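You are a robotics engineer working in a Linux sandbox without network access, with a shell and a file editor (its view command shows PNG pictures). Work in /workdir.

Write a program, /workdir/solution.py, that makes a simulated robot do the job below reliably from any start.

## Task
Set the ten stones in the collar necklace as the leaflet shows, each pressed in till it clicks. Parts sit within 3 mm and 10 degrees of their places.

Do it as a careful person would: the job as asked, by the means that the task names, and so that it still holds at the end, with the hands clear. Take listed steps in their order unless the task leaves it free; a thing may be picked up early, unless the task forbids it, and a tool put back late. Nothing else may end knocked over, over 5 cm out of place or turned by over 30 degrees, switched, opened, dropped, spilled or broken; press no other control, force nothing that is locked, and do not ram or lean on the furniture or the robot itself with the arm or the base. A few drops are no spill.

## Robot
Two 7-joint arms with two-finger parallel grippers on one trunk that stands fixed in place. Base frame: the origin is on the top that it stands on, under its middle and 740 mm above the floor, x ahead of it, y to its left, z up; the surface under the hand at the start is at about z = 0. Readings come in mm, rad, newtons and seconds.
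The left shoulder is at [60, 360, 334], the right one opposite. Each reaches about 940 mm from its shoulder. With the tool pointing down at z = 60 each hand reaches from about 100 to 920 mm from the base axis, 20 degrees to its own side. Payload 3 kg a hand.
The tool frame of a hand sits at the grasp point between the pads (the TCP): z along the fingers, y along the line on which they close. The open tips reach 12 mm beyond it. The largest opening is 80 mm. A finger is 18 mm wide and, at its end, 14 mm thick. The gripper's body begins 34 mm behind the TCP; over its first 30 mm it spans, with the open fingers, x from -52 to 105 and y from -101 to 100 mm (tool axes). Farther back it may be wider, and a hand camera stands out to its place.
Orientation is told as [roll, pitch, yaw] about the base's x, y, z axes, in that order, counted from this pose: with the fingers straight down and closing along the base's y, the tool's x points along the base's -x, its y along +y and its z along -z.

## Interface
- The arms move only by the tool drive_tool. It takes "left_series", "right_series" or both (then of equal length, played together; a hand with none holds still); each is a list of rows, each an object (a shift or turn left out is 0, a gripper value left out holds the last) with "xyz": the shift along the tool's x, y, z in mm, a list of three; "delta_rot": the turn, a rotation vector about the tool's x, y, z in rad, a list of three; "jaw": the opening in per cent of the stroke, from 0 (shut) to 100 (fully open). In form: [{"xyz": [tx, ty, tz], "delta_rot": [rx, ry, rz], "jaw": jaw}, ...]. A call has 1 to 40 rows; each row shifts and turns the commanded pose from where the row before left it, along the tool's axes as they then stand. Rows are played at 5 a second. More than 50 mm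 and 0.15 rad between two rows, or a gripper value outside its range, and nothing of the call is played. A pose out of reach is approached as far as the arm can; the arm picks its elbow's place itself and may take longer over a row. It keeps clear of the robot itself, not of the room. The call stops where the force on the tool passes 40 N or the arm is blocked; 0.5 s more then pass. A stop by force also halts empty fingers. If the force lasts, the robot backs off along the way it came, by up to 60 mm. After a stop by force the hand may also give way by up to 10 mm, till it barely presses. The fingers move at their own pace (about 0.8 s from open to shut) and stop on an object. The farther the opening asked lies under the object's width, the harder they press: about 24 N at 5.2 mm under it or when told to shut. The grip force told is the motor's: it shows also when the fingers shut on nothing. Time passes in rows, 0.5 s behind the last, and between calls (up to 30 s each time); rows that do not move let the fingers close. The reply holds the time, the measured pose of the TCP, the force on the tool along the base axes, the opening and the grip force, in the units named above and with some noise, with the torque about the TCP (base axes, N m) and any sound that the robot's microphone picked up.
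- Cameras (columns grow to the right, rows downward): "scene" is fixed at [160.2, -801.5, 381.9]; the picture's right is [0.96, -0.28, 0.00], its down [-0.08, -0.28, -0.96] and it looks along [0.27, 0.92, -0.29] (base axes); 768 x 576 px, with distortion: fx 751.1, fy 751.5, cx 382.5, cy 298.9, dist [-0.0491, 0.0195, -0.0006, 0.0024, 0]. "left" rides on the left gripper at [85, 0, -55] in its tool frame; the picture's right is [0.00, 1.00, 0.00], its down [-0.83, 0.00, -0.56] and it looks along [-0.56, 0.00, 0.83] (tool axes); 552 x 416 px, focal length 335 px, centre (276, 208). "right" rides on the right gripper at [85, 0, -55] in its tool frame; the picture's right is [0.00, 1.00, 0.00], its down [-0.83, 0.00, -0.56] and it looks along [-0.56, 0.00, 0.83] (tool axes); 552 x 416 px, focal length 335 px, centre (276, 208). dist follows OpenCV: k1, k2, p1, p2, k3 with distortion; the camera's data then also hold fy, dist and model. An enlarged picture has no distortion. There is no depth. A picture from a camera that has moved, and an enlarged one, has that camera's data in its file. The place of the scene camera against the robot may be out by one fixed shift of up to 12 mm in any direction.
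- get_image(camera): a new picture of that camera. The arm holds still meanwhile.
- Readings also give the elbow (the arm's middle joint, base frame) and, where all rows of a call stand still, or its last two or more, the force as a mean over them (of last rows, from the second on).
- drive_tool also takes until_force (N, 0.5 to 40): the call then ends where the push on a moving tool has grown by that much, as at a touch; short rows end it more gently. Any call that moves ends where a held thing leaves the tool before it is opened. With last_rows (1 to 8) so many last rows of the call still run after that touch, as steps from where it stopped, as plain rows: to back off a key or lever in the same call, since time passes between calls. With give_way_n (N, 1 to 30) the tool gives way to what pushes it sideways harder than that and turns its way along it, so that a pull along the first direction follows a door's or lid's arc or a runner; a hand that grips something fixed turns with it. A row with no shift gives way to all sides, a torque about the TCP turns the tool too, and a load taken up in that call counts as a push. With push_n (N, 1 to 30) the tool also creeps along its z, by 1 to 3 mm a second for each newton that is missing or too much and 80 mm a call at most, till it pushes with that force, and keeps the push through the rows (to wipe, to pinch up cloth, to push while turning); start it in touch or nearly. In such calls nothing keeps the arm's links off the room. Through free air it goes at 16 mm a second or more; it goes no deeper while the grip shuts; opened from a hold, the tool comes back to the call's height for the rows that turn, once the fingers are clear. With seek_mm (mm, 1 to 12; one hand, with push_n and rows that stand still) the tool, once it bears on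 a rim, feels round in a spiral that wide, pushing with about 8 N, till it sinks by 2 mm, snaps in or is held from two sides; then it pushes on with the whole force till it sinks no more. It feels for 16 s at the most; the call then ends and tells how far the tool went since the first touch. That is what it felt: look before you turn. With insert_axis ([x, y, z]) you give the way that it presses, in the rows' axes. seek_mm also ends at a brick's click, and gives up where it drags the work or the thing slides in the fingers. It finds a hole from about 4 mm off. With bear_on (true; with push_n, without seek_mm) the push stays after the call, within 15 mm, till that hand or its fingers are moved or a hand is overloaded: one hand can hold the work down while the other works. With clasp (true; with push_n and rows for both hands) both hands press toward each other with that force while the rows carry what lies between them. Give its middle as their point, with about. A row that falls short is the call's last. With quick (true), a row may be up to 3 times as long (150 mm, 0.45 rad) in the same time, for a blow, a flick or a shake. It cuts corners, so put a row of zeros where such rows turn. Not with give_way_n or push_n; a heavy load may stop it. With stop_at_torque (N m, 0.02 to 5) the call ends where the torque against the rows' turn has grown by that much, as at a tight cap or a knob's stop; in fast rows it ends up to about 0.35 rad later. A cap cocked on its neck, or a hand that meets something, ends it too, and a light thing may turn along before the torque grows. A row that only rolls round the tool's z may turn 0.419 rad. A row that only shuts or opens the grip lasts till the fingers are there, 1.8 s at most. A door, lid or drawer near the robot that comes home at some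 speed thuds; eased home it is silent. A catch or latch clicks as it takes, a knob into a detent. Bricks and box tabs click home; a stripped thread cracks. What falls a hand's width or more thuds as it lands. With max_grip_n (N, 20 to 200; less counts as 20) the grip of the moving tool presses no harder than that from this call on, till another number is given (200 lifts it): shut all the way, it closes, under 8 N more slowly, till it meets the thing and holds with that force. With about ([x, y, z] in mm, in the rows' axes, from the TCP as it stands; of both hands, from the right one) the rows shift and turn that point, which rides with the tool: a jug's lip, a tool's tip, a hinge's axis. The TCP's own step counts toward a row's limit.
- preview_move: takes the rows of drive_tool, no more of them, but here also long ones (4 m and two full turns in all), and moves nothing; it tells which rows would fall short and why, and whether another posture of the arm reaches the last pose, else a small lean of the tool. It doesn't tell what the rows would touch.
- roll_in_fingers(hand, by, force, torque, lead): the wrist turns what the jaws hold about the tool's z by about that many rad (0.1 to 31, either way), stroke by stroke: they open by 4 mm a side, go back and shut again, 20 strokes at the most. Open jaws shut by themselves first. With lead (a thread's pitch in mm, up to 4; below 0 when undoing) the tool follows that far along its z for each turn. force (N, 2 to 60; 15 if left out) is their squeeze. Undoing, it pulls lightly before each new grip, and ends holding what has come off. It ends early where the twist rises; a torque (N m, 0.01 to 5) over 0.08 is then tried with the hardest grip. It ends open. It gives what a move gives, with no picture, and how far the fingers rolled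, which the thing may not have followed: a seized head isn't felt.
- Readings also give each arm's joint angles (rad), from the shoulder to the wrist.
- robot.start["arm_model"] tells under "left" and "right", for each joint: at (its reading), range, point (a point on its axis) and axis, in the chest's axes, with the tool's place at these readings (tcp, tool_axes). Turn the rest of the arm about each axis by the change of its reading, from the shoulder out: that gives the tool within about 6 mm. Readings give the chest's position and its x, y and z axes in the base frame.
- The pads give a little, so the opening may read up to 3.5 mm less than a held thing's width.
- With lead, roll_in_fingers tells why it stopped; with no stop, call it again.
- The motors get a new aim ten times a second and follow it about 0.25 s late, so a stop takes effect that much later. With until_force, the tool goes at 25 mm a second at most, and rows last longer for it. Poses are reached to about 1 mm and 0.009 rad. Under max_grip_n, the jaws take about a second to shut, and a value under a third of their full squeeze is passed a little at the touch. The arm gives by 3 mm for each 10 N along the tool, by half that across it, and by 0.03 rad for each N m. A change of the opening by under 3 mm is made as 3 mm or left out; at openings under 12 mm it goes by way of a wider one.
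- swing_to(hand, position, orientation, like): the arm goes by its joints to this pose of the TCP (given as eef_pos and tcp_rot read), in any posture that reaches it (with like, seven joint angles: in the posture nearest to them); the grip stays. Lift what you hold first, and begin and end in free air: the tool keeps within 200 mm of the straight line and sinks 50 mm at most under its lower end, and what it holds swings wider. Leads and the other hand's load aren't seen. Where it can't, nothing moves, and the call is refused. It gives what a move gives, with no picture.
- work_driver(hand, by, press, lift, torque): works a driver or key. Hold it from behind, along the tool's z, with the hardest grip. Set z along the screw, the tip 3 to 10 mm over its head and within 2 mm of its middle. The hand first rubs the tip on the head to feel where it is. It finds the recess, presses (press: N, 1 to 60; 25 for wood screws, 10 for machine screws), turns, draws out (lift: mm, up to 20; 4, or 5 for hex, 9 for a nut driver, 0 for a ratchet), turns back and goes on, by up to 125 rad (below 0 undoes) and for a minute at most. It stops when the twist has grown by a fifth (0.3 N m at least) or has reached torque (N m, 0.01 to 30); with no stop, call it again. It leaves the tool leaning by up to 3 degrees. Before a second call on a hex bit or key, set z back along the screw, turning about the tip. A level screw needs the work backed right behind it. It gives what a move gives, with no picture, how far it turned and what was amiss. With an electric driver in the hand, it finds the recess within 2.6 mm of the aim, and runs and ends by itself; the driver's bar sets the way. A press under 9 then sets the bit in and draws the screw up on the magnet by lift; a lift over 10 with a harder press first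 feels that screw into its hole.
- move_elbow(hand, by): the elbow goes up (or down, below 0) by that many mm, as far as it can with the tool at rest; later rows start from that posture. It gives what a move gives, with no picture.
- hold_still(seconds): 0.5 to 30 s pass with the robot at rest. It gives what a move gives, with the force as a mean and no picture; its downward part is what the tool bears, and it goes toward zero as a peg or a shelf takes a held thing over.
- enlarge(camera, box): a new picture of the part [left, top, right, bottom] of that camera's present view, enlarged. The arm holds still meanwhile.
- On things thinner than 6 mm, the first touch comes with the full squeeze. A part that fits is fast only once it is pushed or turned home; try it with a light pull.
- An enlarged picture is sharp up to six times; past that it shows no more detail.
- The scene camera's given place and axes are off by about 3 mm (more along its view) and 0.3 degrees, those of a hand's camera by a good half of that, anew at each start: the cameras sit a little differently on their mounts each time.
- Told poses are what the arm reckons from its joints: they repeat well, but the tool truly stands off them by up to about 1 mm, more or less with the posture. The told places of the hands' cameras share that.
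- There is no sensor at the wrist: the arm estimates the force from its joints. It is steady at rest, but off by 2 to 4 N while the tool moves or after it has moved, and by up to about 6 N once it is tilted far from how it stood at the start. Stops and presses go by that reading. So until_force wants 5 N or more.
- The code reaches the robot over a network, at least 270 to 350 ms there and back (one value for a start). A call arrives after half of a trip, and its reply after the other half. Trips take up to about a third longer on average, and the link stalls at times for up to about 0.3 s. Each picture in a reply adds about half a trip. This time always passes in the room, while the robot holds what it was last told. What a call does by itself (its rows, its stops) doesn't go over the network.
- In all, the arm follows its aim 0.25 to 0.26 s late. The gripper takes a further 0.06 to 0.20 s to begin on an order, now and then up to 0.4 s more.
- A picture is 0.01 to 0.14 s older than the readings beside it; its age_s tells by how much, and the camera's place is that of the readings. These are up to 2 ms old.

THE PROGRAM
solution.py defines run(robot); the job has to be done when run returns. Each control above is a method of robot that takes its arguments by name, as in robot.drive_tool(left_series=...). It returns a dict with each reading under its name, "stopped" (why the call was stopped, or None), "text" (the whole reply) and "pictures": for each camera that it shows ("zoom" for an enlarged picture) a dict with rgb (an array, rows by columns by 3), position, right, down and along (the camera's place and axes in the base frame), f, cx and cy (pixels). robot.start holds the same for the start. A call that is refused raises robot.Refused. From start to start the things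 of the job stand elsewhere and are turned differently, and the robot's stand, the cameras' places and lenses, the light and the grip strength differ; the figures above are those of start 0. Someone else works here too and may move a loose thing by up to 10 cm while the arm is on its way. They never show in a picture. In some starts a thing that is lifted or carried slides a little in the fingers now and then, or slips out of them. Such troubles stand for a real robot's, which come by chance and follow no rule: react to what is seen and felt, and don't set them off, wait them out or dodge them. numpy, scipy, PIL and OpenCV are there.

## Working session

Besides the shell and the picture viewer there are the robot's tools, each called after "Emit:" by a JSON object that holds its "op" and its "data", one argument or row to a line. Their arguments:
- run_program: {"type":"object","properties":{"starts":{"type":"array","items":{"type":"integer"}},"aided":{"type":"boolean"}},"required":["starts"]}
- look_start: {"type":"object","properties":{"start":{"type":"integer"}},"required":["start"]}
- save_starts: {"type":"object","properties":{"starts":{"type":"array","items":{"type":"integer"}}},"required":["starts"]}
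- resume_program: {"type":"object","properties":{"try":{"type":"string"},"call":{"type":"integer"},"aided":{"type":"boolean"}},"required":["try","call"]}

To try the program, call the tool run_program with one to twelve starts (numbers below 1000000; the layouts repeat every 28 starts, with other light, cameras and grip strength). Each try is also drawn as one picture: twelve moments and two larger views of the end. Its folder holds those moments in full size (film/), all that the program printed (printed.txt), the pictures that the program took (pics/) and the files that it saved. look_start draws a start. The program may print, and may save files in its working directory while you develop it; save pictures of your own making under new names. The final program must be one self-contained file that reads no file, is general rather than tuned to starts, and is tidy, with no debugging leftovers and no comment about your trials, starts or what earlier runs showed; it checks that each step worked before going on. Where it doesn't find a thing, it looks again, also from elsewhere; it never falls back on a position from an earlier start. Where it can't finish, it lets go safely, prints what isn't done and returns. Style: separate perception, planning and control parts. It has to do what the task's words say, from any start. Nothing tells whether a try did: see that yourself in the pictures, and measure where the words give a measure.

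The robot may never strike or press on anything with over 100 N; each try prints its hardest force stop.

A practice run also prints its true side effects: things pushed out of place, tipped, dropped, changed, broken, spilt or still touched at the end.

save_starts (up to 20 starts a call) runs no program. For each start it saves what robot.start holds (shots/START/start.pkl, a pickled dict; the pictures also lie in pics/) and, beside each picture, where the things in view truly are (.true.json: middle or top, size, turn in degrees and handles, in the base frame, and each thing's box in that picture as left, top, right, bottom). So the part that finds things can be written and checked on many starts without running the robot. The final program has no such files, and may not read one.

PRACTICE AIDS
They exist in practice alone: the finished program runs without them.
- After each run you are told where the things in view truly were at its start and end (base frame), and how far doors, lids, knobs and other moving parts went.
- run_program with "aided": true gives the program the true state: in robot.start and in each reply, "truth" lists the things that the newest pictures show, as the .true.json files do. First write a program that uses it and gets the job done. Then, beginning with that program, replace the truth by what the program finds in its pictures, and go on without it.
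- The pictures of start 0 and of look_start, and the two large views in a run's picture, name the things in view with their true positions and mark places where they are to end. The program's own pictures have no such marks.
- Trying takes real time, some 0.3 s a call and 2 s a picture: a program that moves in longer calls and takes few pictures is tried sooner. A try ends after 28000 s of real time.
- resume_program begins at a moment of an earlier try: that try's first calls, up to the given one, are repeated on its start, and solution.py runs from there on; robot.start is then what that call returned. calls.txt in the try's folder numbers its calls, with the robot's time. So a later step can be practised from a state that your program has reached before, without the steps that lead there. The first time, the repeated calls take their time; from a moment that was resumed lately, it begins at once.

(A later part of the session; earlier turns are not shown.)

```bash
cd /workdir; cat src/e_arm.py src/a_shapes.py
```

```text
# ======================================================================================
# Control: one arm
# ======================================================================================

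ROWS_PER_CALL = 40
STILL = {"xyz": [0, 0, 0]}


def rows_along(path, longest_shift, largest_turn):
    """The rows of drive_tool for a list of stations."""
    stations = path[:1]
    for start, end in zip(path, path[1:]):
        if not np.allclose(start, end):
            stations += steps_between(start, end, longest_shift, largest_turn)
    poses = [station_frame(station) for station in stations]
    return [{"xyz": (inverse(before) @ after)[:3, 3].tolist(), "delta_rot": turn_between(before, after).tolist()}
            for before, after in zip(poses, poses[1:])]


def with_opening(rows, opening):
    """The rows, at least one, with the fingers told to go to that opening if one is given."""
    rows = rows or [STILL]
    return rows if opening is None else [{**rows[0], "jaw": 100 * opening / FULL_OPENING}] + rows[1:]


class Arm:
    """Moves one hand, keeps track of its commanded station and takes its pictures.

    collar is the collar's frame as this hand sees it; held is a stone with its pose in the tool's frame.
    """

    def __init__(self, robot, hand):
        self.robot, self.hand = robot, hand
        self.reading = robot.start
        self.station = frame_station(self.pose, 0.0)
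        self.kinematics = Kinematics(robot.start, hand)
        self.mount = np.eye(4)
        self.collar = None
        self.held = None
        self.sounds = ""

    @property
    def pose(self):
        turn = Rotation.from_euler("xyz", self.reading[f"{self.hand}_tcp_rot"]).as_matrix() @ FINGERS_DOWN
        return frame(self.reading[f"{self.hand}_eef_pos"], turn)

    @property
    def gap(self):
        return self.reading[f"{self.hand}_finger_gap"]

    @property
    def joints(self):
        return np.array(self.reading[f"{self.hand}_joint angles"])

    @property
    def lag(self):
        """How far the hand stands off its commanded station."""
        return frame_station(self.pose, self.station[5]) - self.station

    @property
    def is_crooked(self):
        """Whether the elbow has wandered out to the side, as it does when left to itself."""
        return abs(self.joints[2]) > 0.25

    @property
    def heard_click(self):
        return "snap" in self.sounds or "click" in self.sounds

    @property
    def is_there(self):
        return np.linalg.norm(self.lag[:3]) < 3 and np.linalg.norm(self.lag[3:]) < 0.03

    def can_follow(self, path, opening=None):
        rows = with_opening(rows_along(path, 150, 0.6), opening)
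        try:
            return "fall short" not in self.robot.preview_move(**{f"{self.hand}_series": rows})["text"]
        except self.robot.Refused:
            return False

    def play(self, rows, **options):
        """Play rows. Gives whether all of them ran; if not, the hand's station is where it stands."""
        for first in range(0, len(rows), ROWS_PER_CALL):
            series = {f"{self.hand}_series": rows[first:first + ROWS_PER_CALL]}
            try:
                self.reading = self.robot.drive_tool(**series, **options)
            except self.robot.Refused as refusal:
                self.station = frame_station(self.pose, self.wrist_yaw())
                raise Trouble(f"the {self.hand} hand's move is refused: {refusal}") from refusal
            self.sounds += str(self.reading.get("heard", ""))
            if self.reading["stopped"]:
                self.station = frame_station(self.pose, self.wrist_yaw())
                return False
        return True

    def wrist_yaw(self):
        """The hand's yaw as its last joint tells it: rough, but with the right winding."""
        station = frame_station(self.pose, 0.0)
        return station[5] + SIDES[self.hand] * (self.joints[6] - wrist_angle(self.hand, station))

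    def take_posture(self, joints):
        """Keep the hand at its station and bring the joints near these angles, if the arm can."""
        turn = Rotation.from_matrix(station_frame(self.station)[:3, :3] @ FINGERS_DOWN)
        try:
            self.reading = self.robot.swing_to(hand=self.hand, position=self.station[:3].tolist(),
                                               orientation=turn.as_euler("xyz").tolist(), like=joints.tolist())
            note("swing", joints.round(2), (self.joints - joints).round(2))
        except self.robot.Refused as e:
            note("swing refused", str(e)[:150], self.station.round(2), joints.round(2))

    def straighten(self):
        """Bring the elbow upright again, in small swings."""
        joints = self.joints
        upright = self.kinematics.posture(self.station) if self.is_crooked else None
        if upright is not None:
            for part in np.linspace(0, 1, int(np.abs(upright - joints).max() / 0.3) + 2)[1:]:
                self.take_posture(joints + part * (upright - joints))

    def follow(self, path, step=35.0, opening=None, **options):
        """Go through free air along stations, and check that the hand got there."""
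        rows = with_opening(rows_along([self.station] + list(path), step, 0.14), opening)
        self.station = path[-1].copy()
        if not (self.play(rows, **options) and (self.is_there or self.play([STILL] * 5))):
            raise Trouble(f"the {self.hand} hand {self.reading['stopped']}")
        if not self.is_there:
            note("lag", self.lag.round(3))
            self.station = frame_station(self.pose, self.wrist_yaw())
            self.take_posture(self.joints)
            raise Trouble(f"the {self.hand} hand did not get to its place")

    def settle(self, station, step=35.0):
        """Go to a near station, and take out what the hand then stands off it."""
        self.follow([station], step)
        if np.linalg.norm(self.lag[:3]) > 0.9:
            self.station = self.station + np.r_[self.lag[:3], 0, 0, 0]
            self.follow([station], step)

    def push_to(self, z, step=1.5):
        """Command a height that the hand may not reach; it then pushes like a spring.

        Gives how far it stays above that height.
        """
        target = at_level(self.station, z)
        rows = rows_along([self.station, target], step, 0.14) + [STILL]
        self.station = target
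        self.play(rows)
        return self.pose[2, 3] - z

    def lower_to_touch(self):
        self.play(rows_along([self.station, at_level(self.station, FINGER_TIP)], 3, 0.14), until_force=8)
        self.station = frame_station(self.pose, self.wrist_yaw())

    def set_jaws(self, opening):
        self.play(with_opening([STILL] * 4, opening))

    def view(self, picture):
        return View(picture, self.mount, self.gap, self.collar)

    def picture(self):
        return self.view(self.robot.get_image(camera=self.hand)["pictures"][self.hand])

    def close_up(self, point, width):
        """An enlarged picture that spans about width mm round a point."""
        full = self.robot.start["pictures"][self.hand]
        size = np.array(full["rgb"].shape[1::-1])
        x, y, depth = transform(inverse(self.pose @ CAMERA_IN_TOOL @ self.mount), point)
        half = np.clip(full["f"] * width / depth / size[0], 1 / 6, 1) * size / 2
        middle = np.clip([full["cx"], full["cy"]] + full["f"] * np.array([x, y]) / depth, half, size - half)
        box = np.round(np.r_[middle - half, middle + half]).astype(int).tolist()
        return self.view(self.robot.enlarge(camera=self.hand, box=box)["pictures"]["zoom"])
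"""Set the ten stones of the collar necklace as its leaflet shows.

The hand cameras find the collar, the leaflet's stand and the stones. Each stone is picked up,
measured in the fingers, lowered into its bezel and pressed till it clicks.

Lengths are in mm, angles in rad, forces in N. A "frame" is a 4x4 matrix. A "station" is a pose of
a hand written as [x, y, z, lean about x, lean about y, yaw], with a yaw that does not wrap.
"""
from collections import namedtuple
from dataclasses import dataclass, replace
from functools import lru_cache
from itertools import islice, product, takewhile

import cv2
import numpy as np
from scipy.optimize import least_squares
from scipy.spatial import ConvexHull
from scipy.spatial.transform import Rotation


class Trouble(Exception):
    """A step did not work."""


class DeadEnd(Trouble):
    """No stone of the colour that is needed is known to lie where a hand can get at it."""


# ======================================================================================
# Geometry
# ======================================================================================

FINGERS_DOWN = np.diag([-1.0, 1.0, -1.0])


def frame(position=(0, 0, 0), turn=(0, 0, 0)):
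    """A frame from a position and a rotation vector or matrix."""
    result = np.eye(4)
    result[:3, :3] = turn if np.ndim(turn) == 2 else Rotation.from_rotvec(turn).as_matrix()
    result[:3, 3] = position
    return result


def flat_frame(x, y, z, yaw):
    return frame((x, y, z), (0, 0, yaw))


def inverse(pose):
    return frame(-pose[:3, :3].T @ pose[:3, 3], pose[:3, :3].T)


def transform(pose, points):
    return np.asarray(points, float) @ pose[:3, :3].T + pose[:3, 3]


def nudged(pose, change):
    """The frame shifted and turned about its own origin, along the axes that it is given in."""
    return frame(pose[:3, 3] + change[:3], Rotation.from_rotvec(change[3:]).as_matrix() @ pose[:3, :3])


def turn_between(first, second):
    return Rotation.from_matrix(first[:3, :3].T @ second[:3, :3]).as_rotvec()


def yaw_of(pose):
    return np.arctan2(pose[1, 0], pose[0, 0])


def tilt_of(pose):
    return np.arccos(np.clip(pose[2, 2], -1, 1))


def wrapped(angle, period=2 * np.pi):
    return (angle + period / 2) % period - period / 2


def distance(first, second):
    """How far apart two places are, seen from above."""
    return np.hypot(first[0] - second[0], first[1] - second[1])


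def heading(angle):
    return np.stack([np.cos(angle), np.sin(angle)], -1)


def unit(vectors):
    return vectors / np.maximum(np.linalg.norm(vectors, axis=-1, keepdims=True), 1e-9)


def at_height(points, z):
    return np.column_stack([points, np.full(len(points), float(z))])


def side_normals(polygon):
    """The outward normals of an anticlockwise polygon's sides."""
    return unit(np.roll(polygon, -1, 0) - polygon)[:, ::-1] * [1, -1]


def grown(polygon, margin):
    """A convex, anticlockwise polygon with each side moved outward."""
    after = side_normals(polygon)
    before = np.roll(after, 1, 0)
    return polygon + margin * (after + before) / (1 + (after * before).sum(1))[:, None]


def rectangle(x0, x1, y0, y1):
    return np.array([[x0, y0], [x1, y0], [x1, y1], [x0, y1]], float)


def ring_pieces(inner, outer, first, last):
    """Four-sided pieces that make up the part of a ring between two angles, in degrees."""
    out = heading(np.radians(np.linspace(first, last, int((last - first) / 14) + 2)))
    return [np.array([inner * a, outer * a, outer * b, inner * b]) for a, b in zip(out, out[1:])]


def both_sides(parts):
    """Polygons with their heights, and their mirror images in the x axis."""
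    return parts + [(polygon[::-1] * [1, -1], top) for polygon, top in parts]


def station_frame(station):
    turn = Rotation.from_rotvec([station[3], station[4], 0]) * Rotation.from_rotvec([0, 0, station[5]])
    return frame(station[:3], turn.as_matrix() @ FINGERS_DOWN)


def frame_station(pose, near_yaw):
    """The station of a hand's frame, with the yaw that is nearest to the given one."""
    upright = pose[:3, :3] @ FINGERS_DOWN
    lean = unit(np.cross([0, 0, 1], upright[:, 2])) * tilt_of(upright)
    yaw = yaw_of(Rotation.from_rotvec(-lean).as_matrix() @ upright)
    return np.r_[pose[:3, 3], lean[:2], near_yaw + wrapped(yaw - near_yaw)]


def pitched(position, yaw, pitch):
    """The station of a hand that leans about its closing line; above 0 its camera's side goes up."""
    return np.r_[position, pitch * heading(yaw + np.pi / 2), yaw]


def raised(station, by):
    return station + [0, 0, by, 0, 0, 0]


def at_level(station, z):
    return raised(station, z - station[2])


# ======================================================================================
# The parts, and where the leaflet puts them
# ======================================================================================

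STONE_FOOT, STONE_SEAM, STONE_GIRDLE, STONE_SHOULDER, STONE_TOP = 1.0, 6.4, 11.67, 14.15, 16.0


class Cut:
    """A stone's shape: a gold foot under a coloured gem. Its origin is under the foot."""

    def __init__(self, outline, symmetry, centre=0.0, table=(0.53, 15.4)):
        self.outline = np.array(outline, float)
        self.symmetry = symmetry
        self.middle = np.array([centre, 0, STONE_TOP / 2])
        gem, centre = grown(self.outline, -0.2), self.middle[:2]
        self.foot = at_height(self.outline, STONE_FOOT)
        self.seam, self.girdle = at_height(gem, STONE_SEAM), at_height(gem, STONE_GIRDLE)
        shoulder = at_height(centre + ((gem + np.roll(gem, 1, 0)) / 2 - centre) * 0.835, STONE_SHOULDER)
        self.table = at_height(centre + (gem - centre) * table[0], table[1])
        self.gem = ConvexHull(np.vstack([self.seam, self.girdle, shoulder, self.table]))
        self.body = ConvexHull(np.vstack([self.foot, self.girdle, shoulder, self.table]))


_DOZEN = heading(np.arange(12) * np.pi / 6)
ROUND = Cut(8.5 * _DOZEN, 12)
OVAL = Cut(_DOZEN * [14, 10.5], 2)
SQUARE = Cut([[9, -6], [9, 6], [6, 9], [-6, 9], [-9, 6], [-9, -6], [-6, -9], [6, -9]], 4,
             table=(0.555, 15.8))
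PEAR = Cut(np.vstack([[[18.5, -1.2], [18.5, 1.2]], 9.5 * _DOZEN[2:11]]), 1, centre=4.1)
CUTS = {"purple": PEAR, "red": OVAL, "green": SQUARE, "pink": ROUND, "yellow": ROUND, "blue": ROUND}

# The collar's frame lies on the bench under the middle of the neck; x points to the neck's opening.
PAD_TOP, BEZEL_FLOOR, PLATE_TOP, BEZEL_RIM = 20.0, 23.0, 22.6, 27.0
PAD = rectangle(-159, 89, -118, 118)
NECK_RADIUS, PLATE_RADIUS = 66.0, 101.0
BEZEL_WALL, BEZEL_MOUTH, BEZEL_OUTSIDE, CHAMFER_DEPTH = 0.6, 1.55, 2.9, 1.35
LEAFLET_WIDTH, LEAFLET_HEIGHT, LEAFLET_SLOPE = 420.0, 265.0, np.radians(63)


@dataclass(frozen=True)
class Bezel:
    colour: str
    x: float
    y: float

    @property
    def cut(self):
        return CUTS[self.colour]

    @property
    def seat(self):
        """The frame of a stone that is set here, in the collar's frame."""
        return frame((self.x, self.y, BEZEL_FLOOR))

    def seats(self, collar):
        """All the frames, in the base frame, in which its stone fits."""
        count = self.cut.symmetry
        return [collar @ self.seat @ flat_frame(0, 0, 0, 2 * np.pi * k / count) for k in range(count)]

    def outline(self, margin):
        return grown(self.cut.outline, margin) + [self.x, self.y]

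    def __str__(self):
        side = "left" if self.y > 0 else "right" if self.y < 0 else "middle"
        return f"{side} {self.colour} stone"


# In the order of the leaflet's steps; pairs by their distance from the neck's middle and their angle.
BEZELS = [Bezel("purple", -138.0, 0.0), Bezel("red", -88.0, 0.0)] + [
    Bezel(colour, -radius * np.cos(np.radians(degrees)), side * radius * np.sin(np.radians(degrees)))
    for colour, radius, degrees in [("pink", 123, 17), ("green", 88, 25), ("yellow", 88, 72), ("blue", 88, 49)]
    for side in (1, -1)]

# The collar and what holds it, as outlines with their heights.
PLATE = both_sides([(piece, PLATE_TOP) for piece in ring_pieces(NECK_RADIUS, PLATE_RADIUS, 95, 180)]
                   + [(np.array([[-86.0, 0], [-86, 52], [-127, 34], [-132, 0]]), PLATE_TOP)])
RIMS = [(bezel.outline(BEZEL_OUTSIDE), BEZEL_RIM) for bezel in BEZELS]
BAND = both_sides([(piece, 24.0) for piece in ring_pieces(68, 72.6, 13, 97)] + [(4 * _DOZEN + [68.1, 15.6], 28.0)])
CLAMPS = both_sides([(rectangle(23, 35, 54, 90), 26.5), (5.5 * _DOZEN + [29, 81.6], 30.0)])
PAD_BRACKETS = both_sides([(rectangle(52, 77, 118, 140), 6.5), (5.5 * _DOZEN + [64.5, 128.5], 10.0)])

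# The hand, in its tool frame.
FINGER_TIP, FINGER_WIDTH, FINGER_THICKNESS, FULL_OPENING = 12.0, 18.0, 14.0, 80.0
CAMERA_IN_TOOL = frame((85, 0, -55), unit(np.array([[0, 1, 0], [-0.827, 0, -0.562], [-0.562, 0, 0.827]])).T)


@dataclass(eq=False)
class Stone:
    """A loose stone, as last seen. One that stands is upright on the bench or the bare pad."""
    colour: str
    pose: np.ndarray
    stands: bool = True

    @property
    def cut(self):
        return CUTS[self.colour]

    @property
    def middle(self):
        return transform(self.pose, self.cut.middle)

    @property
    def corners(self):
        return transform(self.pose, np.vstack([at_height(self.cut.outline, 0), self.cut.gem.points]))

    @property
    def bearing(self):
        """The way that it leans, seen from above; its yaw if it hardly does."""
        x, y, z = self.pose[:3, 2]
        return yaw_of(self.pose) if abs(z) > 0.97 else np.arctan2(y, x)
```

```bash
cd /workdir; cat src/d_plan.py
```

```text
# ======================================================================================
# Planning: reach and clearance
# ======================================================================================

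SIDES = {"left": 1, "right": -1}
SHOULDERS = {"left": (60.0, 360.0), "right": (60.0, -360.0)}
SHOULDER_HEIGHT, UPPER_ARM, FOREARM, WRIST_OFFSET, WRIST_BEHIND_TOOL = 334.0, 327.0, 393.0, 88.0, 207.0
WRIST_RANGE, ELBOW_ROOM = (-3.55, 1.98), 55.0
TRAVEL_LEVEL, SWING_LEVEL, HIGH_LEVEL = 66.0, 130.0, 330.0


def wrist_angle(hand, station):
    """About where the last joint stands at a station."""
    x, y = station[:2] - SHOULDERS[hand]
    return SIDES[hand] * (station[5] - np.arctan2(y, x))


def elbow_swing(hand, station):
    """About how far the elbow stands out sideways beyond its shoulder, where no camera sees it."""
    wrist = transform(station_frame(station), [0, 0, -WRIST_BEHIND_TOOL]) - [*SHOULDERS[hand], SHOULDER_HEIGHT]
    reach, rise = np.hypot(*wrist[:2]) - WRIST_OFFSET, wrist[2]
    span = np.hypot(reach, rise)
    bend = np.arccos(np.clip((UPPER_ARM ** 2 + span ** 2 - FOREARM ** 2) / (2 * UPPER_ARM * span), -1, 1))
    return SIDES[hand] * unit(wrist[:2])[1] * UPPER_ARM * np.cos(np.arctan2(rise, reach) + bend)


def wound(hand, pose):
    """The station of a frame with the winding that suits the wrist, or None if none does."""
    station = frame_station(pose, 0.0)
    angle = wrist_angle(hand, station)
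    middle = np.mean(WRIST_RANGE)
    station[5] += SIDES[hand] * (middle + wrapped(angle - middle) - angle)
    return station if WRIST_RANGE[0] < wrist_angle(hand, station) < WRIST_RANGE[1] else None


class Kinematics:
    """An arm's joints, from the robot's own model of them."""

    def __init__(self, start, hand):
        model = start["arm_model"][hand]
        self.hand = hand
        self.chest = frame(start["chest position"], np.transpose(start["chest axes"]))
        self.readings, self.ranges = np.array(model["at"]), np.array(model["range"])
        self.points, self.axes = np.array(model["point"]), unit(np.array(model["axis"]))
        self.tool = frame(model["tcp"], Rotation.from_matrix(np.transpose(model["tool_axes"])).as_matrix())

    def forward(self, joints):
        """The tool's frame, and a point and the direction of each joint's axis."""
        turns = Rotation.from_rotvec(self.axes * (joints - self.readings)[:, None]).as_matrix()
        link, points, axes = self.chest, [], []
        for point, axis, turn in zip(self.points, self.axes, turns):
            points.append(transform(link, point))
            axes.append(link[:3, :3] @ axis)
            link = link @ frame(point - turn @ point, turn)
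        return link @ self.tool, np.array(points), np.array(axes)

    def posture(self, station):
        """The joint angles for a station with the elbow upright, or None if it is out of reach."""
        goal, wrist = station_frame(station), wrist_angle(self.hand, station)
        joints = np.array([wrist - SIDES[self.hand] * station[5], 0, 0, 2.4, 0, 0.8, wrist])
        free = [0, 1, 3, 4, 5, 6]
        for _ in range(25):
            tool, points, axes = self.forward(joints)
            miss = np.r_[(goal - tool)[:3, 3] / 300, tool[:3, :3] @ turn_between(tool, goal)]
            if np.linalg.norm(miss) < 1e-3:
                within = (joints > self.ranges[:, 0] + 0.05) & (joints < self.ranges[:, 1] - 0.05)
                return joints if within.all() else None
            slopes = np.hstack([np.cross(axes, tool[:3, 3] - points) / 300, axes])[free].T
            step = np.linalg.solve(slopes.T @ slopes + 1e-4 * np.eye(6), slopes.T @ miss)
            joints[free] += step * min(1, 0.5 / np.abs(step).max())
        return None


def box_points(x0, x1, y0, y1, z0, z1, spacing=15.0):
    axes = [np.linspace(low, high, int(abs(high - low) / spacing) + 2)
            for low, high in ((x0, x1), (y0, y1), (z0, z1))]
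    return np.stack(np.meshgrid(*axes), -1).reshape(-1, 3)


HAND_BODY = np.vstack([box_points(-52, 35, -101, 101, -34, -110), box_points(-62, 62, -62, 62, -110, -260),
                       transform(CAMERA_IN_TOOL, box_points(-18, 18, -15, 15, -26, 2))])
FINGER_SPAN = box_points(-FINGER_WIDTH / 2, FINGER_WIDTH / 2, -35, 35, -34, FINGER_TIP)
# The robot keeps these balls on a hand (x, y, z, radius) off its column and its arms' feet (x, y, radius).
HAND_BALLS = np.array([[0, 0, -50, 52], [0, 0, -200, 52], [80, 0, -55, 29]]
                      + [[0, y, -50, 34] for y in (-72, -40, 40, 72)])
POSTS = np.array([[0, 0, 32], [*SHOULDERS["left"], 102], [*SHOULDERS["right"], 102]])


@lru_cache(maxsize=200)
def finger_points(opening, closing_to):
    """Points all over the room that the fingertips take as they close. They are thicker farther back."""
    half = np.vstack([box_points(-FINGER_WIDTH / 2, FINGER_WIDTH / 2, closing_to / 2, opening / 2 + thickness,
                                 back, front, spacing=4.6)
                      for back, front, thickness in [(3, FINGER_TIP, FINGER_THICKNESS), (-7, -3, 17)]])
    return np.vstack([half, half * [1, -1, 1]])


def robot_gap(station):
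    """How far a hand stays off the robot's own column and feet."""
    balls = transform(station_frame(station), HAND_BALLS[:, :3])
    return (np.linalg.norm(balls[:, None, :2] - POSTS[:, :2], axis=-1) - HAND_BALLS[:, 3:] - POSTS[:, 2]).min()


class Prisms:
    """Upright prisms, from their convex, anticlockwise outlines and their heights."""

    def __init__(self, parts):
        count = max((len(polygon) for polygon, _ in parts), default=1)
        self.tops = np.array([top for _, top in parts])
        self.corners, self.normals = np.zeros((2, len(parts), count, 2))
        for index, (polygon, _) in enumerate(parts):
            self.corners[index] = np.resize(polygon, (count, 2))
            self.normals[index] = np.resize(side_normals(polygon), (count, 2))
        self.offsets = (self.corners * self.normals).sum(-1)

    def beside_and_above(self, points, reach):
        """For each point and each prism within reach of them: how far the point is beside and above it."""
        near = ((self.corners.min(1) < points[:, :2].max(0) + reach)
                & (self.corners.max(1) > points[:, :2].min(0) - reach)).all(1)
        beside = (self.normals[near] @ points[:, :2].T - self.offsets[near, :, None]).max(1)
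        return beside, points[:, 2] - self.tops[near, None]

    def gap(self, points):
        """About how far points stay off the prisms, up to 20 mm."""
        return np.maximum(*self.beside_and_above(points, 20)).min(initial=20)

    def headroom(self, points):
        """How far points can sink till they touch a prism, or come within 1.2 mm of its side."""
        beside, above = self.beside_and_above(points, 1.2)
        return above[beside < 1.2].min(initial=np.inf)


GOLD = Prisms(PLATE + RIMS + BAND)
FLOOR = Prisms([(PAD, PAD_TOP)] + PLATE + RIMS + BAND + CLAMPS + PAD_BRACKETS)


@lru_cache(maxsize=20)
def fixtures(filled):
    """What a hand keeps well off: the pad's sides and the stones that are set."""
    return Prisms([(PAD, PAD_TOP - 8)] + [(bezel.outline(0), BEZEL_FLOOR + STONE_TOP) for bezel in filled])


def steps_between(start, end, longest_shift, largest_turn):
    count = int(np.ceil(max(np.linalg.norm((end - start)[:3]) / longest_shift,
                            np.linalg.norm((end - start)[3:]) / largest_turn, 1)))
    return [start + (end - start) * (k + 1) / count for k in range(count)]


# Level places on the pad inside the neck, in the collar's frame; its middle first.
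NECK_SPOTS = [(-12, 0), (22, 0), (-12, 32), (-12, -32), (-42, 0)]


class Bench:
    """What is known of the bench, and how far a hand stays off it."""

    def __init__(self, collar, leaflet):
        self.collar, self.leaflet = collar, leaflet
        self.loose, self.filled = [], []
        self.spots = list(NECK_SPOTS)

    @property
    def neck(self):
        return self.spot_place(NECK_SPOTS[0])

    def spot_place(self, spot):
        return transform(self.collar, [*spot, PAD_TOP])

    def shun(self, place):
        """Use the spot at a place last from now on."""
        self.spots.sort(key=lambda spot: distance(self.spot_place(spot), place) < 20)

    @property
    def empty(self):
        return [bezel for bezel in BEZELS if bezel not in self.filled]

    def stones(self, colour):
        return [stone for stone in self.loose if stone.colour == colour]

    def lacks(self, colour):
        """Whether more stones of a colour are needed than have been found."""
        return sum(bezel.colour == colour for bezel in self.empty) > len(self.stones(colour))

    def stone_in(self, bezel):
        """The loose stone of a bezel's colour that has come to stand in it; or None."""
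        seat = transform(self.collar, bezel.seat[:3, 3])
        return next((stone for stone in self.stones(bezel.colour) if tilt_of(stone.pose) < 0.15
                     and distance(stone.pose[:3, 3], seat) < 2.5 and stone.pose[2, 3] < BEZEL_RIM - 0.7), None)

    def record(self, stone):
        """Note a stone, in place of what was thought to lie there."""
        self.loose = [other for other in self.loose if distance(other.middle, stone.middle) > 14] + [stone]

    def level_at(self, place):
        x, y, _ = transform(inverse(self.collar), np.r_[place[:2], 0])
        return PLATE_TOP if on_plate(x, y) else PAD_TOP if on_pad(x, y) else 0.0

    def is_by_gold(self, place):
        return GOLD.gap(transform(inverse(self.collar), [[*place[:2], 0]])) < 6

    def is_news(self, colour, place):
        """Whether a sighting is on this job's part of the bench, and not a known stone or a picture."""
        behind, sideways, _ = transform(inverse(self.leaflet), place)
        if behind > 120 or abs(place[1]) > 500 or (behind > 0 and abs(sideways) < LEAFLET_WIDTH / 2 + behind):
            return False
        known = self.loose + [Stone(bezel.colour, self.collar @ bezel.seat) for bezel in self.filled]
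        return all(distance(place, stone.middle) > {"gold": 28, stone.colour: 15}.get(colour, 10) for stone in known)

    def leaflet_gap(self, points, width=LEAFLET_WIDTH):
        behind, sideways, up = transform(inverse(self.leaflet), points).T
        off_face = up * np.cos(LEAFLET_SLOPE) - behind * np.sin(LEAFLET_SLOPE)
        return np.max([off_face, up - LEAFLET_HEIGHT, np.abs(sideways) - width / 2 - 15], 0).min()

    def headroom(self, points):
        """How far points can sink till they touch the bench's top, the pad or the collar."""
        return min(points[:, 2].min(), FLOOR.headroom(transform(inverse(self.collar), points)))

    def fixture_gap(self, points):
        return fixtures(tuple(self.filled)).gap(transform(inverse(self.collar), points))

    def stone_gap(self, points, but=None):
        near = [stone.corners for stone in self.loose
                if stone is not but and np.linalg.norm(points - stone.middle, axis=1).min() < 40]
        return Prisms([(corners[ConvexHull(corners[:, :2]).vertices, :2], corners[:, 2].max())
                       for corners in near]).gap(points)

    def body_gap(self, station):
        """How far the hand, but for its fingertips, stays off everything."""
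        pose = station_frame(station)
        body = transform(pose, HAND_BODY)
        low = body[body[:, 2] < 60]
        gaps = [robot_gap(station) + 2, self.leaflet_gap(body), self.leaflet_gap(transform(pose, FINGER_SPAN))]
        if len(low) and min(gaps) > 0:
            gaps += [self.fixture_gap(low), self.stone_gap(low), low[:, 2].min(),
                     FLOOR.gap(transform(inverse(self.collar), low))]
        return min(gaps)

    def back_row_gap(self, station):
        """How far the hand stays in front of the row that the leaflet and the stock stand in."""
        return self.leaflet_gap(transform(station_frame(station), HAND_BODY), width=np.inf)

    def finger_gap(self, station, opening, closing_to, but=None):
        """How far the fingertips stay off the things beside them; below 0 if they would touch down."""
        points = transform(station_frame(station), finger_points(opening, closing_to))
        if self.headroom(points) < 0.4:
            return -1.0
        return min(self.fixture_gap(points), self.stone_gap(points, but), self.leaflet_gap(points))

    def clear_routes(self, hand, start, end):
        """Ways that keep the hand's body off everything and its elbow in; last those that are tight."""
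        first, last, tight = self.body_gap(start), self.body_gap(end), []
        for path in routes(start, end, self.neck - [60, 0, 0]):
            stations = [station for before, after in zip(path, path[1:])
                        for station in steps_between(before, after, 25, 0.15)]
            gap = min(self.body_gap(station) for station in stations)
            swing = max(elbow_swing(hand, station) for station in stations)
            if gap > min(first - 0.5, last - 0.5, 8) and last > 2 and swing < ELBOW_ROOM:
                yield path
            elif gap > min(first - 0.5, 2) and swing < max(elbow_swing(hand, start), ELBOW_ROOM) + 15:
                tight.append(path)
        yield from tight


def routes(start, end, hub):
    """Ways from one station to another: up, across and down; straight, or turning over the hub."""
    for least in (TRAVEL_LEVEL, 170.0):
        leave, arrive = at_level(start, max(start[2], least)), at_level(end, max(end[2], least))
        yield [start, leave, arrive, end]
        yield [start, leave, np.r_[hub[:2], leave[2:]], np.r_[hub[:2], arrive[2:]], arrive, end]


def viewing_station(target, yaw, reach):
    """The station with the fingers down at which the camera looks at a target from so far."""
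    pose = station_frame([0, 0, 0, 0, 0, yaw])
    return np.r_[target - transform(pose @ CAMERA_IN_TOOL, [0, 0, reach]), 0, 0, yaw]


def awkwardness(hand, station):
    """A cost for a hand that is wound up, far over on the other side, or close to its own shoulder."""
    return (0.4 * abs(wrist_angle(hand, station) + 0.2) + max(-SIDES[hand] * station[1], 0) / 120
            + max(320 - distance(station, SHOULDERS[hand]), 0) / 25)


# ======================================================================================
# Planning: grips, settings and releases
# ======================================================================================

WALL_MIDDLE, GRIP_HEIGHT = 7.0, 18.8
GRIP_TURNS = np.radians(np.arange(0, 360, 7.5))
# How far a hand can pitch, either way, with its fingertips on a level top.
PITCH_RANGES = [(-0.55, 0.78), (-0.4, 0.65), (-0.2, 0.4), (0.0, 0.0)]
# How much wider than a stone the fingers open, the room that they then want beside them, and a cost.
Play = namedtuple("Play", "extra room cost")
PLAYS = [Play(4, 0.3, 12.0), Play(6, 2.2, 1.6), Play(10, 3.0, 0.8), Play(14, 3.8, 0.0)]


@dataclass(frozen=True)
class Style:
    """A way to take a stone: the hand's pitch, and where the stone's middle is along the tool's x and y.

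    A high grip leaves the foot free for setting; a low one only fetches the stone to the neck.
    """
    pitch: float = 0.0
    along: float = 0.0
    side: float = 0.0
    high: bool = False


SETTING_STYLE = Style(high=True)
FETCHING_STYLES = [Style(pitch, along, side) for pitch in (0.0, -0.2, -0.4, -0.55, 0.25, 0.5, 0.75)
                   for along in (0, -4, 4, -7, 7) for side in (0, -12, 12, -20, 20, -27, 27)]


@dataclass
class Grip:
    """A hand's way to take one stone, with its yaw counted from the stone's bearing."""
    hand: str
    turn: float
    style: Style
    station: np.ndarray
    opening: float
    width: float
    cost: float


def contacts(stone, turn):
    """For a hand with that yaw from the stone's bearing: the point between the fingers' contacts, the
    stone's width there and a cost for how badly the contacts face each other."""
    closing = np.r_[heading(stone.bearing + turn + np.pi / 2), 0] @ stone.pose[:3, :3]
    width = np.ptp(stone.cut.body.points @ closing)
    if abs(closing[2]) > 0.45:
        return stone.middle, width, 30 + min(150 * (1 - abs(closing[2])), 25)
    sideways = unit(closing[:2])
    lengthways = np.array([sideways[1], -sideways[0]])
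    along, across = stone.cut.outline @ lengthways, stone.cut.outline @ sideways
    first, second = along[across > across.max() - 0.3], along[across < across.min() + 0.3]
    skew = max(first.min() - second.max(), second.min() - first.max(), 0) + 20 * abs(closing[2])
    middle = (lengthways * (first.mean() + second.mean()) + sideways * (across.max() + across.min())) / 2
    return transform(stone.pose, np.r_[middle, WALL_MIDDLE]), width, skew


def lean_along(axis, yaw):
    """The pitch of a hand with that yaw whose fingers lie along an axis; 0 if it closes along the axis."""
    forward = axis[:2] @ heading(yaw)
    return np.arctan2(forward, axis[2]) if np.hypot(forward, axis[2]) > 0.5 else 0.0


def best_pitch(lean, pitch_range):
    """The pitch that brings a stone with that lean in the fingers most upright, and the tilt that is left."""
    return min(((pitch, abs(wrapped(lean + pitch))) for pitch in (np.clip(-lean, *pitch_range), *pitch_range)),
               key=lambda option: option[1])


def style_cost(style, lean, length):
    """A cost for taking a stone in that style, given how it leans and how long it is along the hand.

    A stone that is let go with too much tilt left falls back on its head; a long one sooner.
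    """
    _, tilt_left = best_pitch(wrapped(lean - style.pitch), PITCH_RANGES[0])
    falls_back_from = np.pi / 2 + np.arctan2(STONE_GIRDLE - STONE_TOP / 2, length / 2)
    return (8 * tilt_left + 30 * np.clip(tilt_left + 0.15 - falls_back_from, 0, 0.3)
            + 4 * abs(style.pitch - 0.3 * np.sin(lean)) + 0.08 * style.along ** 2 + 0.12 * abs(style.side))


def make_grips(bench, stone, turn, style):
    """That grip on a stone for each hand that can do it; none if there is no room for it."""
    centre, width, skew = contacts(stone, turn)
    station = pitched(np.zeros(3), stone.bearing + turn, style.pitch)
    pose = station_frame(station)
    depth = GRIP_HEIGHT - WALL_MIDDLE if style.high else 6
    pose[:3, 3] = station[:3] = centre - transform(pose, [style.along, style.side, depth])
    span, closing_to = round(width + 2 * abs(style.side)), 0 if style.side else round(width)
    lift = 0 if style.high else max(1.5 - bench.headroom(transform(pose, finger_points(span + 4, closing_to))), 0)
    station = raised(station, lift)
    if lift > 5.5 or robot_gap(station) < 1:
        return []
    fitting = takewhile(lambda play: span + play.extra <= FULL_OPENING
                        and bench.finger_gap(station, span + play.extra, closing_to, stone) > play.room, PLAYS)
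    play = max(fitting, default=None)
    body_room = 0 if play is None else bench.body_gap(station)
    if body_room < 3 or style.high and play is PLAYS[0]:
        return []
    cost = 0.5 * skew + 0.15 * (width - 17) + play.cost + 0.15 * lift ** 2
    cost += 0.2 * max(15 - min(body_room, bench.back_row_gap(station)), 0) + 0.4 * max(6 - robot_gap(station), 0)
    stations = {hand: wound(hand, station_frame(station)) for hand in SIDES}
    return [Grip(hand, turn, style, station, span + play.extra, width, cost + awkwardness(hand, station))
            for hand, station in stations.items() if station is not None]


def plan_settings(bench, hand, seats, in_tool, width):
    """Stations that bring a held stone into one of its seats, with their costs, best first."""
    options = []
    for seat in seats:
        station = wound(hand, seat @ inverse(in_tool))
        if station is None:
            continue
        room = bench.finger_gap(station, round(width + 5), round(width))
        if room > 0.8 and bench.body_gap(station) > 5:
            options.append((0.5 * abs(station[5] + 0.4 * SIDES[hand]) + 0.4 * max(5 - room, 0), station))
    return sorted(options, key=lambda option: option[0])


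def setting_grips(bench, stone, bezel):
    """High grips with which a standing stone can go straight into its bezel, best first."""
    grips, known_settings = [], {}
    turns = [turn for turn in GRIP_TURNS if contacts(stone, turn)[2] < 5]
    for grip in (grip for turn in turns for grip in make_grips(bench, stone, turn, SETTING_STYLE)):
        hand, turn = grip.hand, grip.turn
        key = hand, round(wrapped(turn + 0.01, 2 * np.pi / stone.cut.symmetry), 3)
        if key not in known_settings:
            in_tool = inverse(station_frame(grip.station)) @ stone.pose
            known_settings[key] = plan_settings(bench, hand, bezel.seats(bench.collar), in_tool, grip.width)
        if known_settings[key]:
            grip.cost += known_settings[key][0][0]
            grips.append(grip)
    return sorted(grips, key=lambda grip: grip.cost)


def fetching_grips(bench, stone):
    """Low grips that bring a stone out of a tight place or a tilt, about the best first."""
    options = []
    for turn in GRIP_TURNS:
        skew, lean = contacts(stone, turn)[2], lean_along(stone.pose[:3, 2], stone.bearing + turn)
        length = contacts(stone, turn + np.pi / 2)[1]
        options += [(style_cost(style, lean, length), 0.4 * skew, turn, style) for style in FETCHING_STYLES]
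    batch = []
    for cost, _, turn, style in sorted(options, key=lambda option: option[0] + option[1]):
        batch += [replace(grip, cost=grip.cost + cost) for grip in make_grips(bench, stone, turn, style)]
        if len(batch) >= 30:
            yield from sorted(batch, key=lambda grip: grip.cost)
            batch = []
    yield from sorted(batch, key=lambda grip: grip.cost)


def plan_grips(bench, stone, bezel):
    """Ways to take a stone for a bezel, best first."""
    if stone.stands:
        yield from setting_grips(bench, stone, bezel)
    yield from fetching_grips(bench, stone)


def plan_releases(bench, hand, held, width, near_yaw):
    """Stations that put a held stone down inside the neck, as upright as can be; best first."""
    lean = lean_along(FINGERS_DOWN @ held.pose[:3, 2], 0.0)
    yaws = sorted(np.radians(np.arange(-180, 180, 22.5)), key=lambda yaw: abs(yaw - 0.5 * near_yaw))
    tips = finger_points(round(width + 7), round(width))
    for pitch, spot, yaw in product(dict.fromkeys(best_pitch(lean, limits)[0] for limits in PITCH_RANGES),
                                    bench.spots, yaws):
        pose = station_frame(pitched(np.zeros(3), yaw, pitch))
        lowest = min(transform(pose, held.corners)[:, 2].min(), transform(pose, tips)[:, 2].min() - 1.5)
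        pose[:3, 3] = bench.spot_place(spot) - np.r_[transform(pose, held.middle)[:2], lowest]
        station = wound(hand, pose)
        if (station is not None and bench.body_gap(station) > 2.5
                and bench.finger_gap(station, round(width + 7), 0) > 4):
            yield station


def pressing_station(collar, bezel, yaw):
    """The station at which the shut fingertips rest on a stone that is set."""
    top = transform(collar @ bezel.seat, [*bezel.cut.middle[:2], bezel.cut.table[0, 2]])
    return np.r_[top + [0, 0, FINGER_TIP], 0, 0, yaw]


def pressing_ways(bench, bezel):
    """Hands and yaws to press on a stone with, best first: those that keep off the set stones."""
    def cost(way):
        station = pressing_station(bench.collar, bezel, way[1])
        return awkwardness(way[0], station) + 0.5 * max(3 - bench.finger_gap(station, 0, 0), 0)

    return sorted(product(SIDES, np.radians(np.arange(-90, 91, 15))), key=cost)
```

```bash
cd /workdir; grep -l "fallen .* tilt 0.0" runs/*/printed.txt; grep -v '####' runs/021_start26/printed.txt | awk '/\[323/,/\[345/' | cut -c1-220; grep -h "passed its limit" runs/01[5-9]*/printed.txt runs/021*/printed.txt | cut -c1-200 | head
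```

```text
runs/016_start15/printed.txt
runs/017_start6/printed.txt
runs/018_start16/printed.txt
runs/021_start21/printed.txt
runs/021_start26/printed.txt
[323   498] fallen first 0.79
[323   498] fallen blue 3 [337.7  -5.8  32.2] tilt 0.0 0.79
[325   503] swing [ 0.75  0.12  0.16  2.53 -0.04  0.49 -3.44] [-0.04 -0.    0.04  0.   -0.    0.   -0.  ]
[326   505] swing [ 0.91  0.12  0.    2.53  0.    0.49 -3.47] [-0.08 -0.    0.08 -0.   -0.01  0.    0.01]
[328   512] seated right blue stone [0.03 0.01 1.49] [0.  0.3 0. ] 0.98 0.98
[330   516] swing [0.93 0.08 0.   2.59 0.   0.47 0.93] [ 0.07  0.   -0.07  0.    0.   -0.   -0.01]
[334   525]    >>  snap
[334   525] press 5.5 0.8 [-0.18  0.14] [-5.4, -3.0, 17.6] snap
[337   530] seated right blue stone [ 0.07 -0.34  0.8 ] [-0.2  0.2  1.4] 0.94 0.98
[339   534] seated middle purple stone [-0.62 -0.02  1.12] [-0.2  0.2  0.9] 0.95 0.97
[340   534] seated middle red stone [-0.33  0.1   0.43] [ 0.1 -0.1 -0.1] 0.85 0.98
[341   534] seated left pink stone [-0.46  0.01  0.81] [ 0.1 -0.1 -0.3] 0.81 0.98
[342   534] seated right pink stone [-0.49  0.15  0.81] [-0.1 -0.   0.5] 0.9 0.98
[343   534] seated left green stone [-0.23  0.06  0.26] [-0.1 -0.2 -0.3] 0.77 0.98
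[344   534] seated right green stone [-0.22  0.09  0.28] [ 0.4 -0.3  0.5] 0.83 0.98
[345   534] seated left yellow stone [-0.25  0.06  0.28] [ 0.1 -0.3 -0.8] 0.83 0.93
[311   482]    >> stopped (right hand): the force on the tool passed its limit at 48 N (the readings are from after the stop); the commanded pose is now the measured one 
[246   398]    >> stopped in row 9 (left hand): the force on the tool passed its limit at 40 N (the readings are from after the stop); the commanded pose is now the measured one snap
```

```bash
cd /workdir; grep -l "48 N" runs/01[5-9]*/printed.txt; f=$(grep -l "48 N" runs/01[5-9]*/printed.txt | head -1); grep -v '####' $f | grep -B8 -A6 "48 N" | cut -c1-200; for f in runs/016_start15 runs/017_start6 runs/018_start16; do echo == $f; grep -v '####' $f/printed.txt | grep -A9 "fallen .* tilt 0.0" | grep -v swing | cut -c1-160; done; ls runs/021_start21 runs/021_start21/film
```

```text
runs/016_start18/printed.txt
right blue stone: the right hand stopped in row 18 (right hand): the arm was blocked (arm near the robot's body); the commanded pose is now the measured one
[295   451] swing refused it found no way there; nothing moved [198.   345.5   72.2    0.31   0.42   2.4 ] [ 1.12  0.87  0.23  1.6   0.51  0.65 -1.55]
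[295   451] swing refused it found no way there; nothing moved [198.   345.5   72.2    0.31   0.42   2.4 ] [ 1.31  0.82  0.    1.59  0.8   0.7  -1.71]
[295   451] grip right [186.16 323.27  16.62  -0.08   0.54   3.29] 17.0 71 10.26 4 Style(pitch=-0.55, along=0, side=-20, high=False)
[297   455] standing blue [181.4 340.7  -0.5] 9.5 1.0 0.09 0.93
[301   462] gap 15.6 width 17.0 force 23.0
[302   462] held blue [-0.67 -0.79 -0.45] across 0.76 [ 0.2 -1.  -1.7] 0.97
[305   472] put down [334.37  55.95  36.63   0.55  -0.     1.57] tilt 0.01
[311   482]    >> stopped (right hand): the force on the tool passed its limit at 48 N (the readings are from after the stop); the commanded pose is now the measured one 
[316   493] grip left [333.74  58.74  38.8    0.     0.    -0.81] 16.4 30 0.07 4 
[318   498] standing blue [324.3  55.1  20.1] 1.2 1.0 0.04 0.88
right blue stone: the stone needs another grip
[322   503] grip left [324.31  55.08  38.8    0.     0.    -1.03] 17.0 31 0.07 4 
[324   505] standing blue [324.2  55.3  20.2] 1.7 1.0 0.06 0.88
[328   512] gap 15.6 width 17.0 force 22.8
== runs/016_start15
[178   273] fallen pink 3 [237.5  26.9  34.9] tilt 0.0 [0.69 0.7  0.6  0.69 0.69 0.69 0.63 0.69 0.71 0.7  0.69 0.69 0.7  0.31 0.65 0.29]
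[182   288] grip left [237.46  26.91  40.9    0.     0.    -1.32] 16.4 30 -0.06 4 Style(pitch=0.0, along=0, side=0, high=False)
[184   293] still lies [0.  0.4 0.2] 0.96
[188   299] gap 15.7 width 16.4 force 24.2
[189   299] held pink [0.57 0.37 0.31] across 0.66 [0.2 0.1 0.3] 0.96
[192   307] put down [333.13  59.52  33.54   0.     0.    -0.79] tilt 0.0
[198   315] grip left [333.89  59.59  38.8    0.     0.    -1.04] 17.0 31 0.06 4 
[200   317] standing pink [334.2  59.8  20.3] 0.9 1.0 0.05 0.9
[204   323] gap 15.7 width 17.0 force 23.8
[205   323] held pink [0.72 0.77 0.26] across 1.01 [-0.1 -0.3 -0.1] 0.9
== runs/017_start6
[240   360] fallen green 3 [314.3  -2.3  32.1] tilt 0.0 [0.68 0.68 0.68 0.68 0.68 0.68 0.68 0.68 0.68 0.68 0.68 0.68 0.68 0.29 0.68 0.28]
[242   366] seated left green stone [ 0.55 -0.4   0.83] [ 0.1 -0.1  3.1] 0.82 0.98
[251   388]    >>  snap
[251   388] press 5.5 0.0 [0.05 0.34] [-3.0, -1.8, 12.9] snap
[254   392] seated left green stone [ 0.29 -0.34  0.65] [0.2 0.1 2.8] 0.83 0.97
[254   392] ----- right green stone
== runs/018_start16
[398   705] fallen green 3 [360.1 -31.1  35.1] tilt 0.0 [0.78 0.78 0.78 0.78 0.78 0.78 0.78 0.78 0.78 0.78 0.78 0.78 0.78 0.78 0.78 0.78]
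[398   705] TRUTH near green [363. -32.  34.] [('squa', [362.0, -31.0, 35.0], -157.0, 0)]
[401   712] grip right [360.09 -31.08  40.64   0.     0.     0.41] 18.0 32 0.43 4 Style(pitch=0.0, along=0, side=0, high=False)
[403   719] still lies [-0.4 -0.1 -0.1] 0.85
[407   725] gap 17.1 width 18.0 force 40.5
[408   725] held green [ 1.13  0.46 -0.94] across 0.11 [-0.5  0.7 -0.9] 0.95
[411   733] put down [380.79  59.67  33.61   0.    -0.01   0.39] tilt 0.02
runs/021_start21:
calls.txt
film
film.png
log.pkl
pics
printed.txt
solution.py

runs/021_start21/film:
00_0s.png
01_23s.png
02_60s.png
03_83s.png
04_106s.png
05_149s.png
06_186s.png
07_258s.png
08_317s.png
09_398s.png
10_547s.png
11_598s.png
```

View /workdir/runs/021_start21/film/09_398s.png

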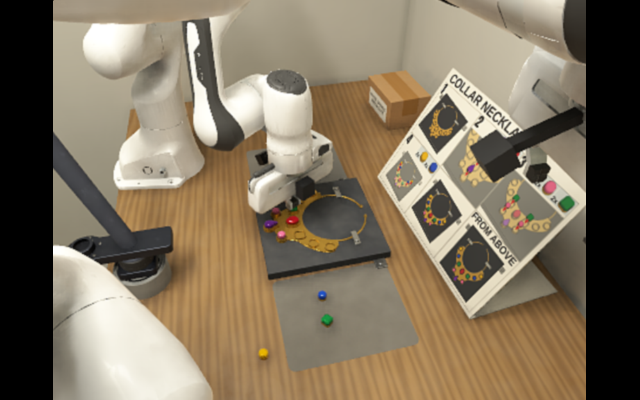

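```bash
cd /workdir; grep -E ' 4(6[5-9]|7[0-9]|8[0-9]|9[0-4])\.[0-9] s' runs/016_start18/calls.txt; grep -n "def rise" -A8 dev/src_v2/f_task.py;  grep -n "def straighten" -A14 dev/src_v2/e_arm.py; grep -E ' 3(7[6-9]|8[0-9]|9[0-9])\.[0-9] s' runs/021_start21/calls.txt; grep -n "def rise" -A8 runs/016_start18/solution.py
```

```text
360 465.0 s preview_move
361 469.7 s drive_tool
362 472.2 s drive_tool
363 473.5 s drive_tool
364 475.4 s drive_tool
365 476.9 s drive_tool
366 478.5 s drive_tool
367 479.9 s swing_to
368 482.0 s swing_to
369 484.0 s swing_to
370 485.1 s swing_to
371 485.6 s preview_move
372 490.6 s drive_tool
373 492.0 s swing_to
374 493.4 s swing_to
375 493.8 s preview_move
42:    def rise(self, arm):
43-        """Lift the empty hand to where it can travel, or to where its elbow can swing back if it has to."""
44-        level = SWING_LEVEL if arm.is_crooked else TRAVEL_LEVEL
45-        if arm.station[2] < level:
46-            arm.follow([at_level(arm.station, level)])
47-        if arm.station[2] >= SWING_LEVEL:
48-            arm.straighten()
49-
50-    def park(self, arm):
111:    def straighten(self):
112-        """Bring the elbow upright again, in small swings."""
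113-        joints = self.joints
114-        upright = self.kinematics.posture(self.station) if self.is_crooked else None
115-        if upright is not None:
116-            for part in np.linspace(0, 1, int(np.abs(upright - joints).max() / 0.3) + 2)[1:]:
117-                self.take_posture(joints + part * (upright - joints))
118-
119-    def follow(self, path, step=35.0, opening=None, **options):
120-        """Go through free air along stations, and check that the hand got there."""
121-        rows = with_opening(rows_along([self.station] + list(path), step, 0.14), opening)
122-        self.station = path[-1].copy()
123-        if not (self.play(rows, **options) and (self.is_there or self.play([STILL] * 5))):
124-            raise Trouble(f"the {self.hand} hand {self.reading['stopped']}")
125-        if not self.is_there:
285 376.2 s drive_tool
286 376.6 s enlarge
287 377.9 s drive_tool
288 379.3 s swing_to
289 380.7 s swing_to
290 382.1 s swing_to
291 382.5 s preview_move
292 386.8 s drive_tool
293 387.1 s preview_move
294 390.8 s drive_tool
295 393.2 s drive_tool
296 394.9 s drive_tool
297 397.6 s drive_tool
298 399.9 s drive_tool
1372:    def rise(self, arm):
1373-        """Lift the empty hand to where it can travel."""
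1374-        if arm.station[2] < TRAVEL_LEVEL:
1375-            arm.follow([at_level(arm.station, TRAVEL_LEVEL)])
1376-        arm.straighten()
1377-
1378-    def park(self, arm):
1379-        if not np.allclose(arm.station, parking(arm.hand)):
1380-            self.rise(arm)
```

```bash
cd /workdir; grep -v '####' runs/021_start20/printed.txt | grep -B10 -A12 "was blocked" | cut -c1-200 | head -40; ls runs/021_start20/film
```

```text
[ 96   126] gap 17.2 width 18.4 force 41.9
[ 97   126] held purple [ 0.89 -0.75 -0.42] across 0.99 [-0.3  1.2 -3.9] 0.75
[ 99   130] held purple [ 1.09 -0.18  0.77] across 1.29 [ 0.5 -1.3  4.3] 0.99
[101   133] held purple [ 0.03  0.34 -0.55] across 0.58 [-0.  -0.2 -0.2] 0.92
[102   133] hover collar [-0.37  0.   -0.29] 0.66
[105   138] entry [256.09 -40.72  42.02  -0.     0.01  -0.26] short 1.78 [-0.19  0.32] [-1.2, -0.6, 5.0]
[106   140]    >>  snap
[106   140] press 5.5 0.58 [-0.59  0.52] [-4.9, 4.6, 15.6] snap
[110   144] seated middle purple stone [-0.59  0.06  0.31] [ 0.1  0.1 -0. ] 0.96 0.93
[110   144] ----- middle red stone
[111   149]    >> stopped in row 17 (left hand): the arm was blocked; the commanded pose is now the measured one 
middle red stone: the left hand stopped in row 17 (left hand): the arm was blocked; the commanded pose is now the measured one
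[112   151] swing [ 0.63 -0.54 -0.44  2.4  -0.23  1.22  0.28] [-0.03  0.04  0.02  0.01  0.03 -0.02 -0.03]
[113   152] swing [ 0.37 -0.49 -0.22  2.41 -0.11  1.2   0.18] [-0.01  0.03  0.01  0.    0.02 -0.02 -0.02]
[114   154] swing [ 0.12 -0.45  0.    2.41  0.01  1.18  0.07] [-0. -0.  0. -0. -0.  0. -0.]
[115   156] grip right [ 320.14 -181.7    18.8     0.      0.      1.37] 23.1 37 1.47 4 
[117   160] standing red [ 320.3 -182.5    0.1] 41.1 1.0 0.06 0.94
[117   160] again red [ 0.2 -0.7  0. ] [0.94 0.94]
[121   166] gap 21.4 width 23.1 force 42.0
[122   166] held red [0.56 0.5  0.27] across 0.74 [0.4 0.2 2.1] 0.9
[124   170] held red [ 0.17  0.75 -0.04] across 0.62 [ 0.1 -0.2  3.1] 0.95
[126   172] held red [ 0.18  0.39 -0.01] across 0.32 [0.1 0.1 0.1] 0.95
[127   172] hover collar [-0.04  0.21 -0.06] 0.76
[131   178] entry [307.68 -39.84  43.26  -0.     0.     0.56] short 1.34 [-0.38  0.24] [-1.7, -1.5, 11.2]
00_0s.png
01_24s.png
02_47s.png
03_69s.png
04_92s.png
05_119s.png
06_160s.png
07_201s.png
08_248s.png
09_310s.png
10_384s.png
11_472s.png
```

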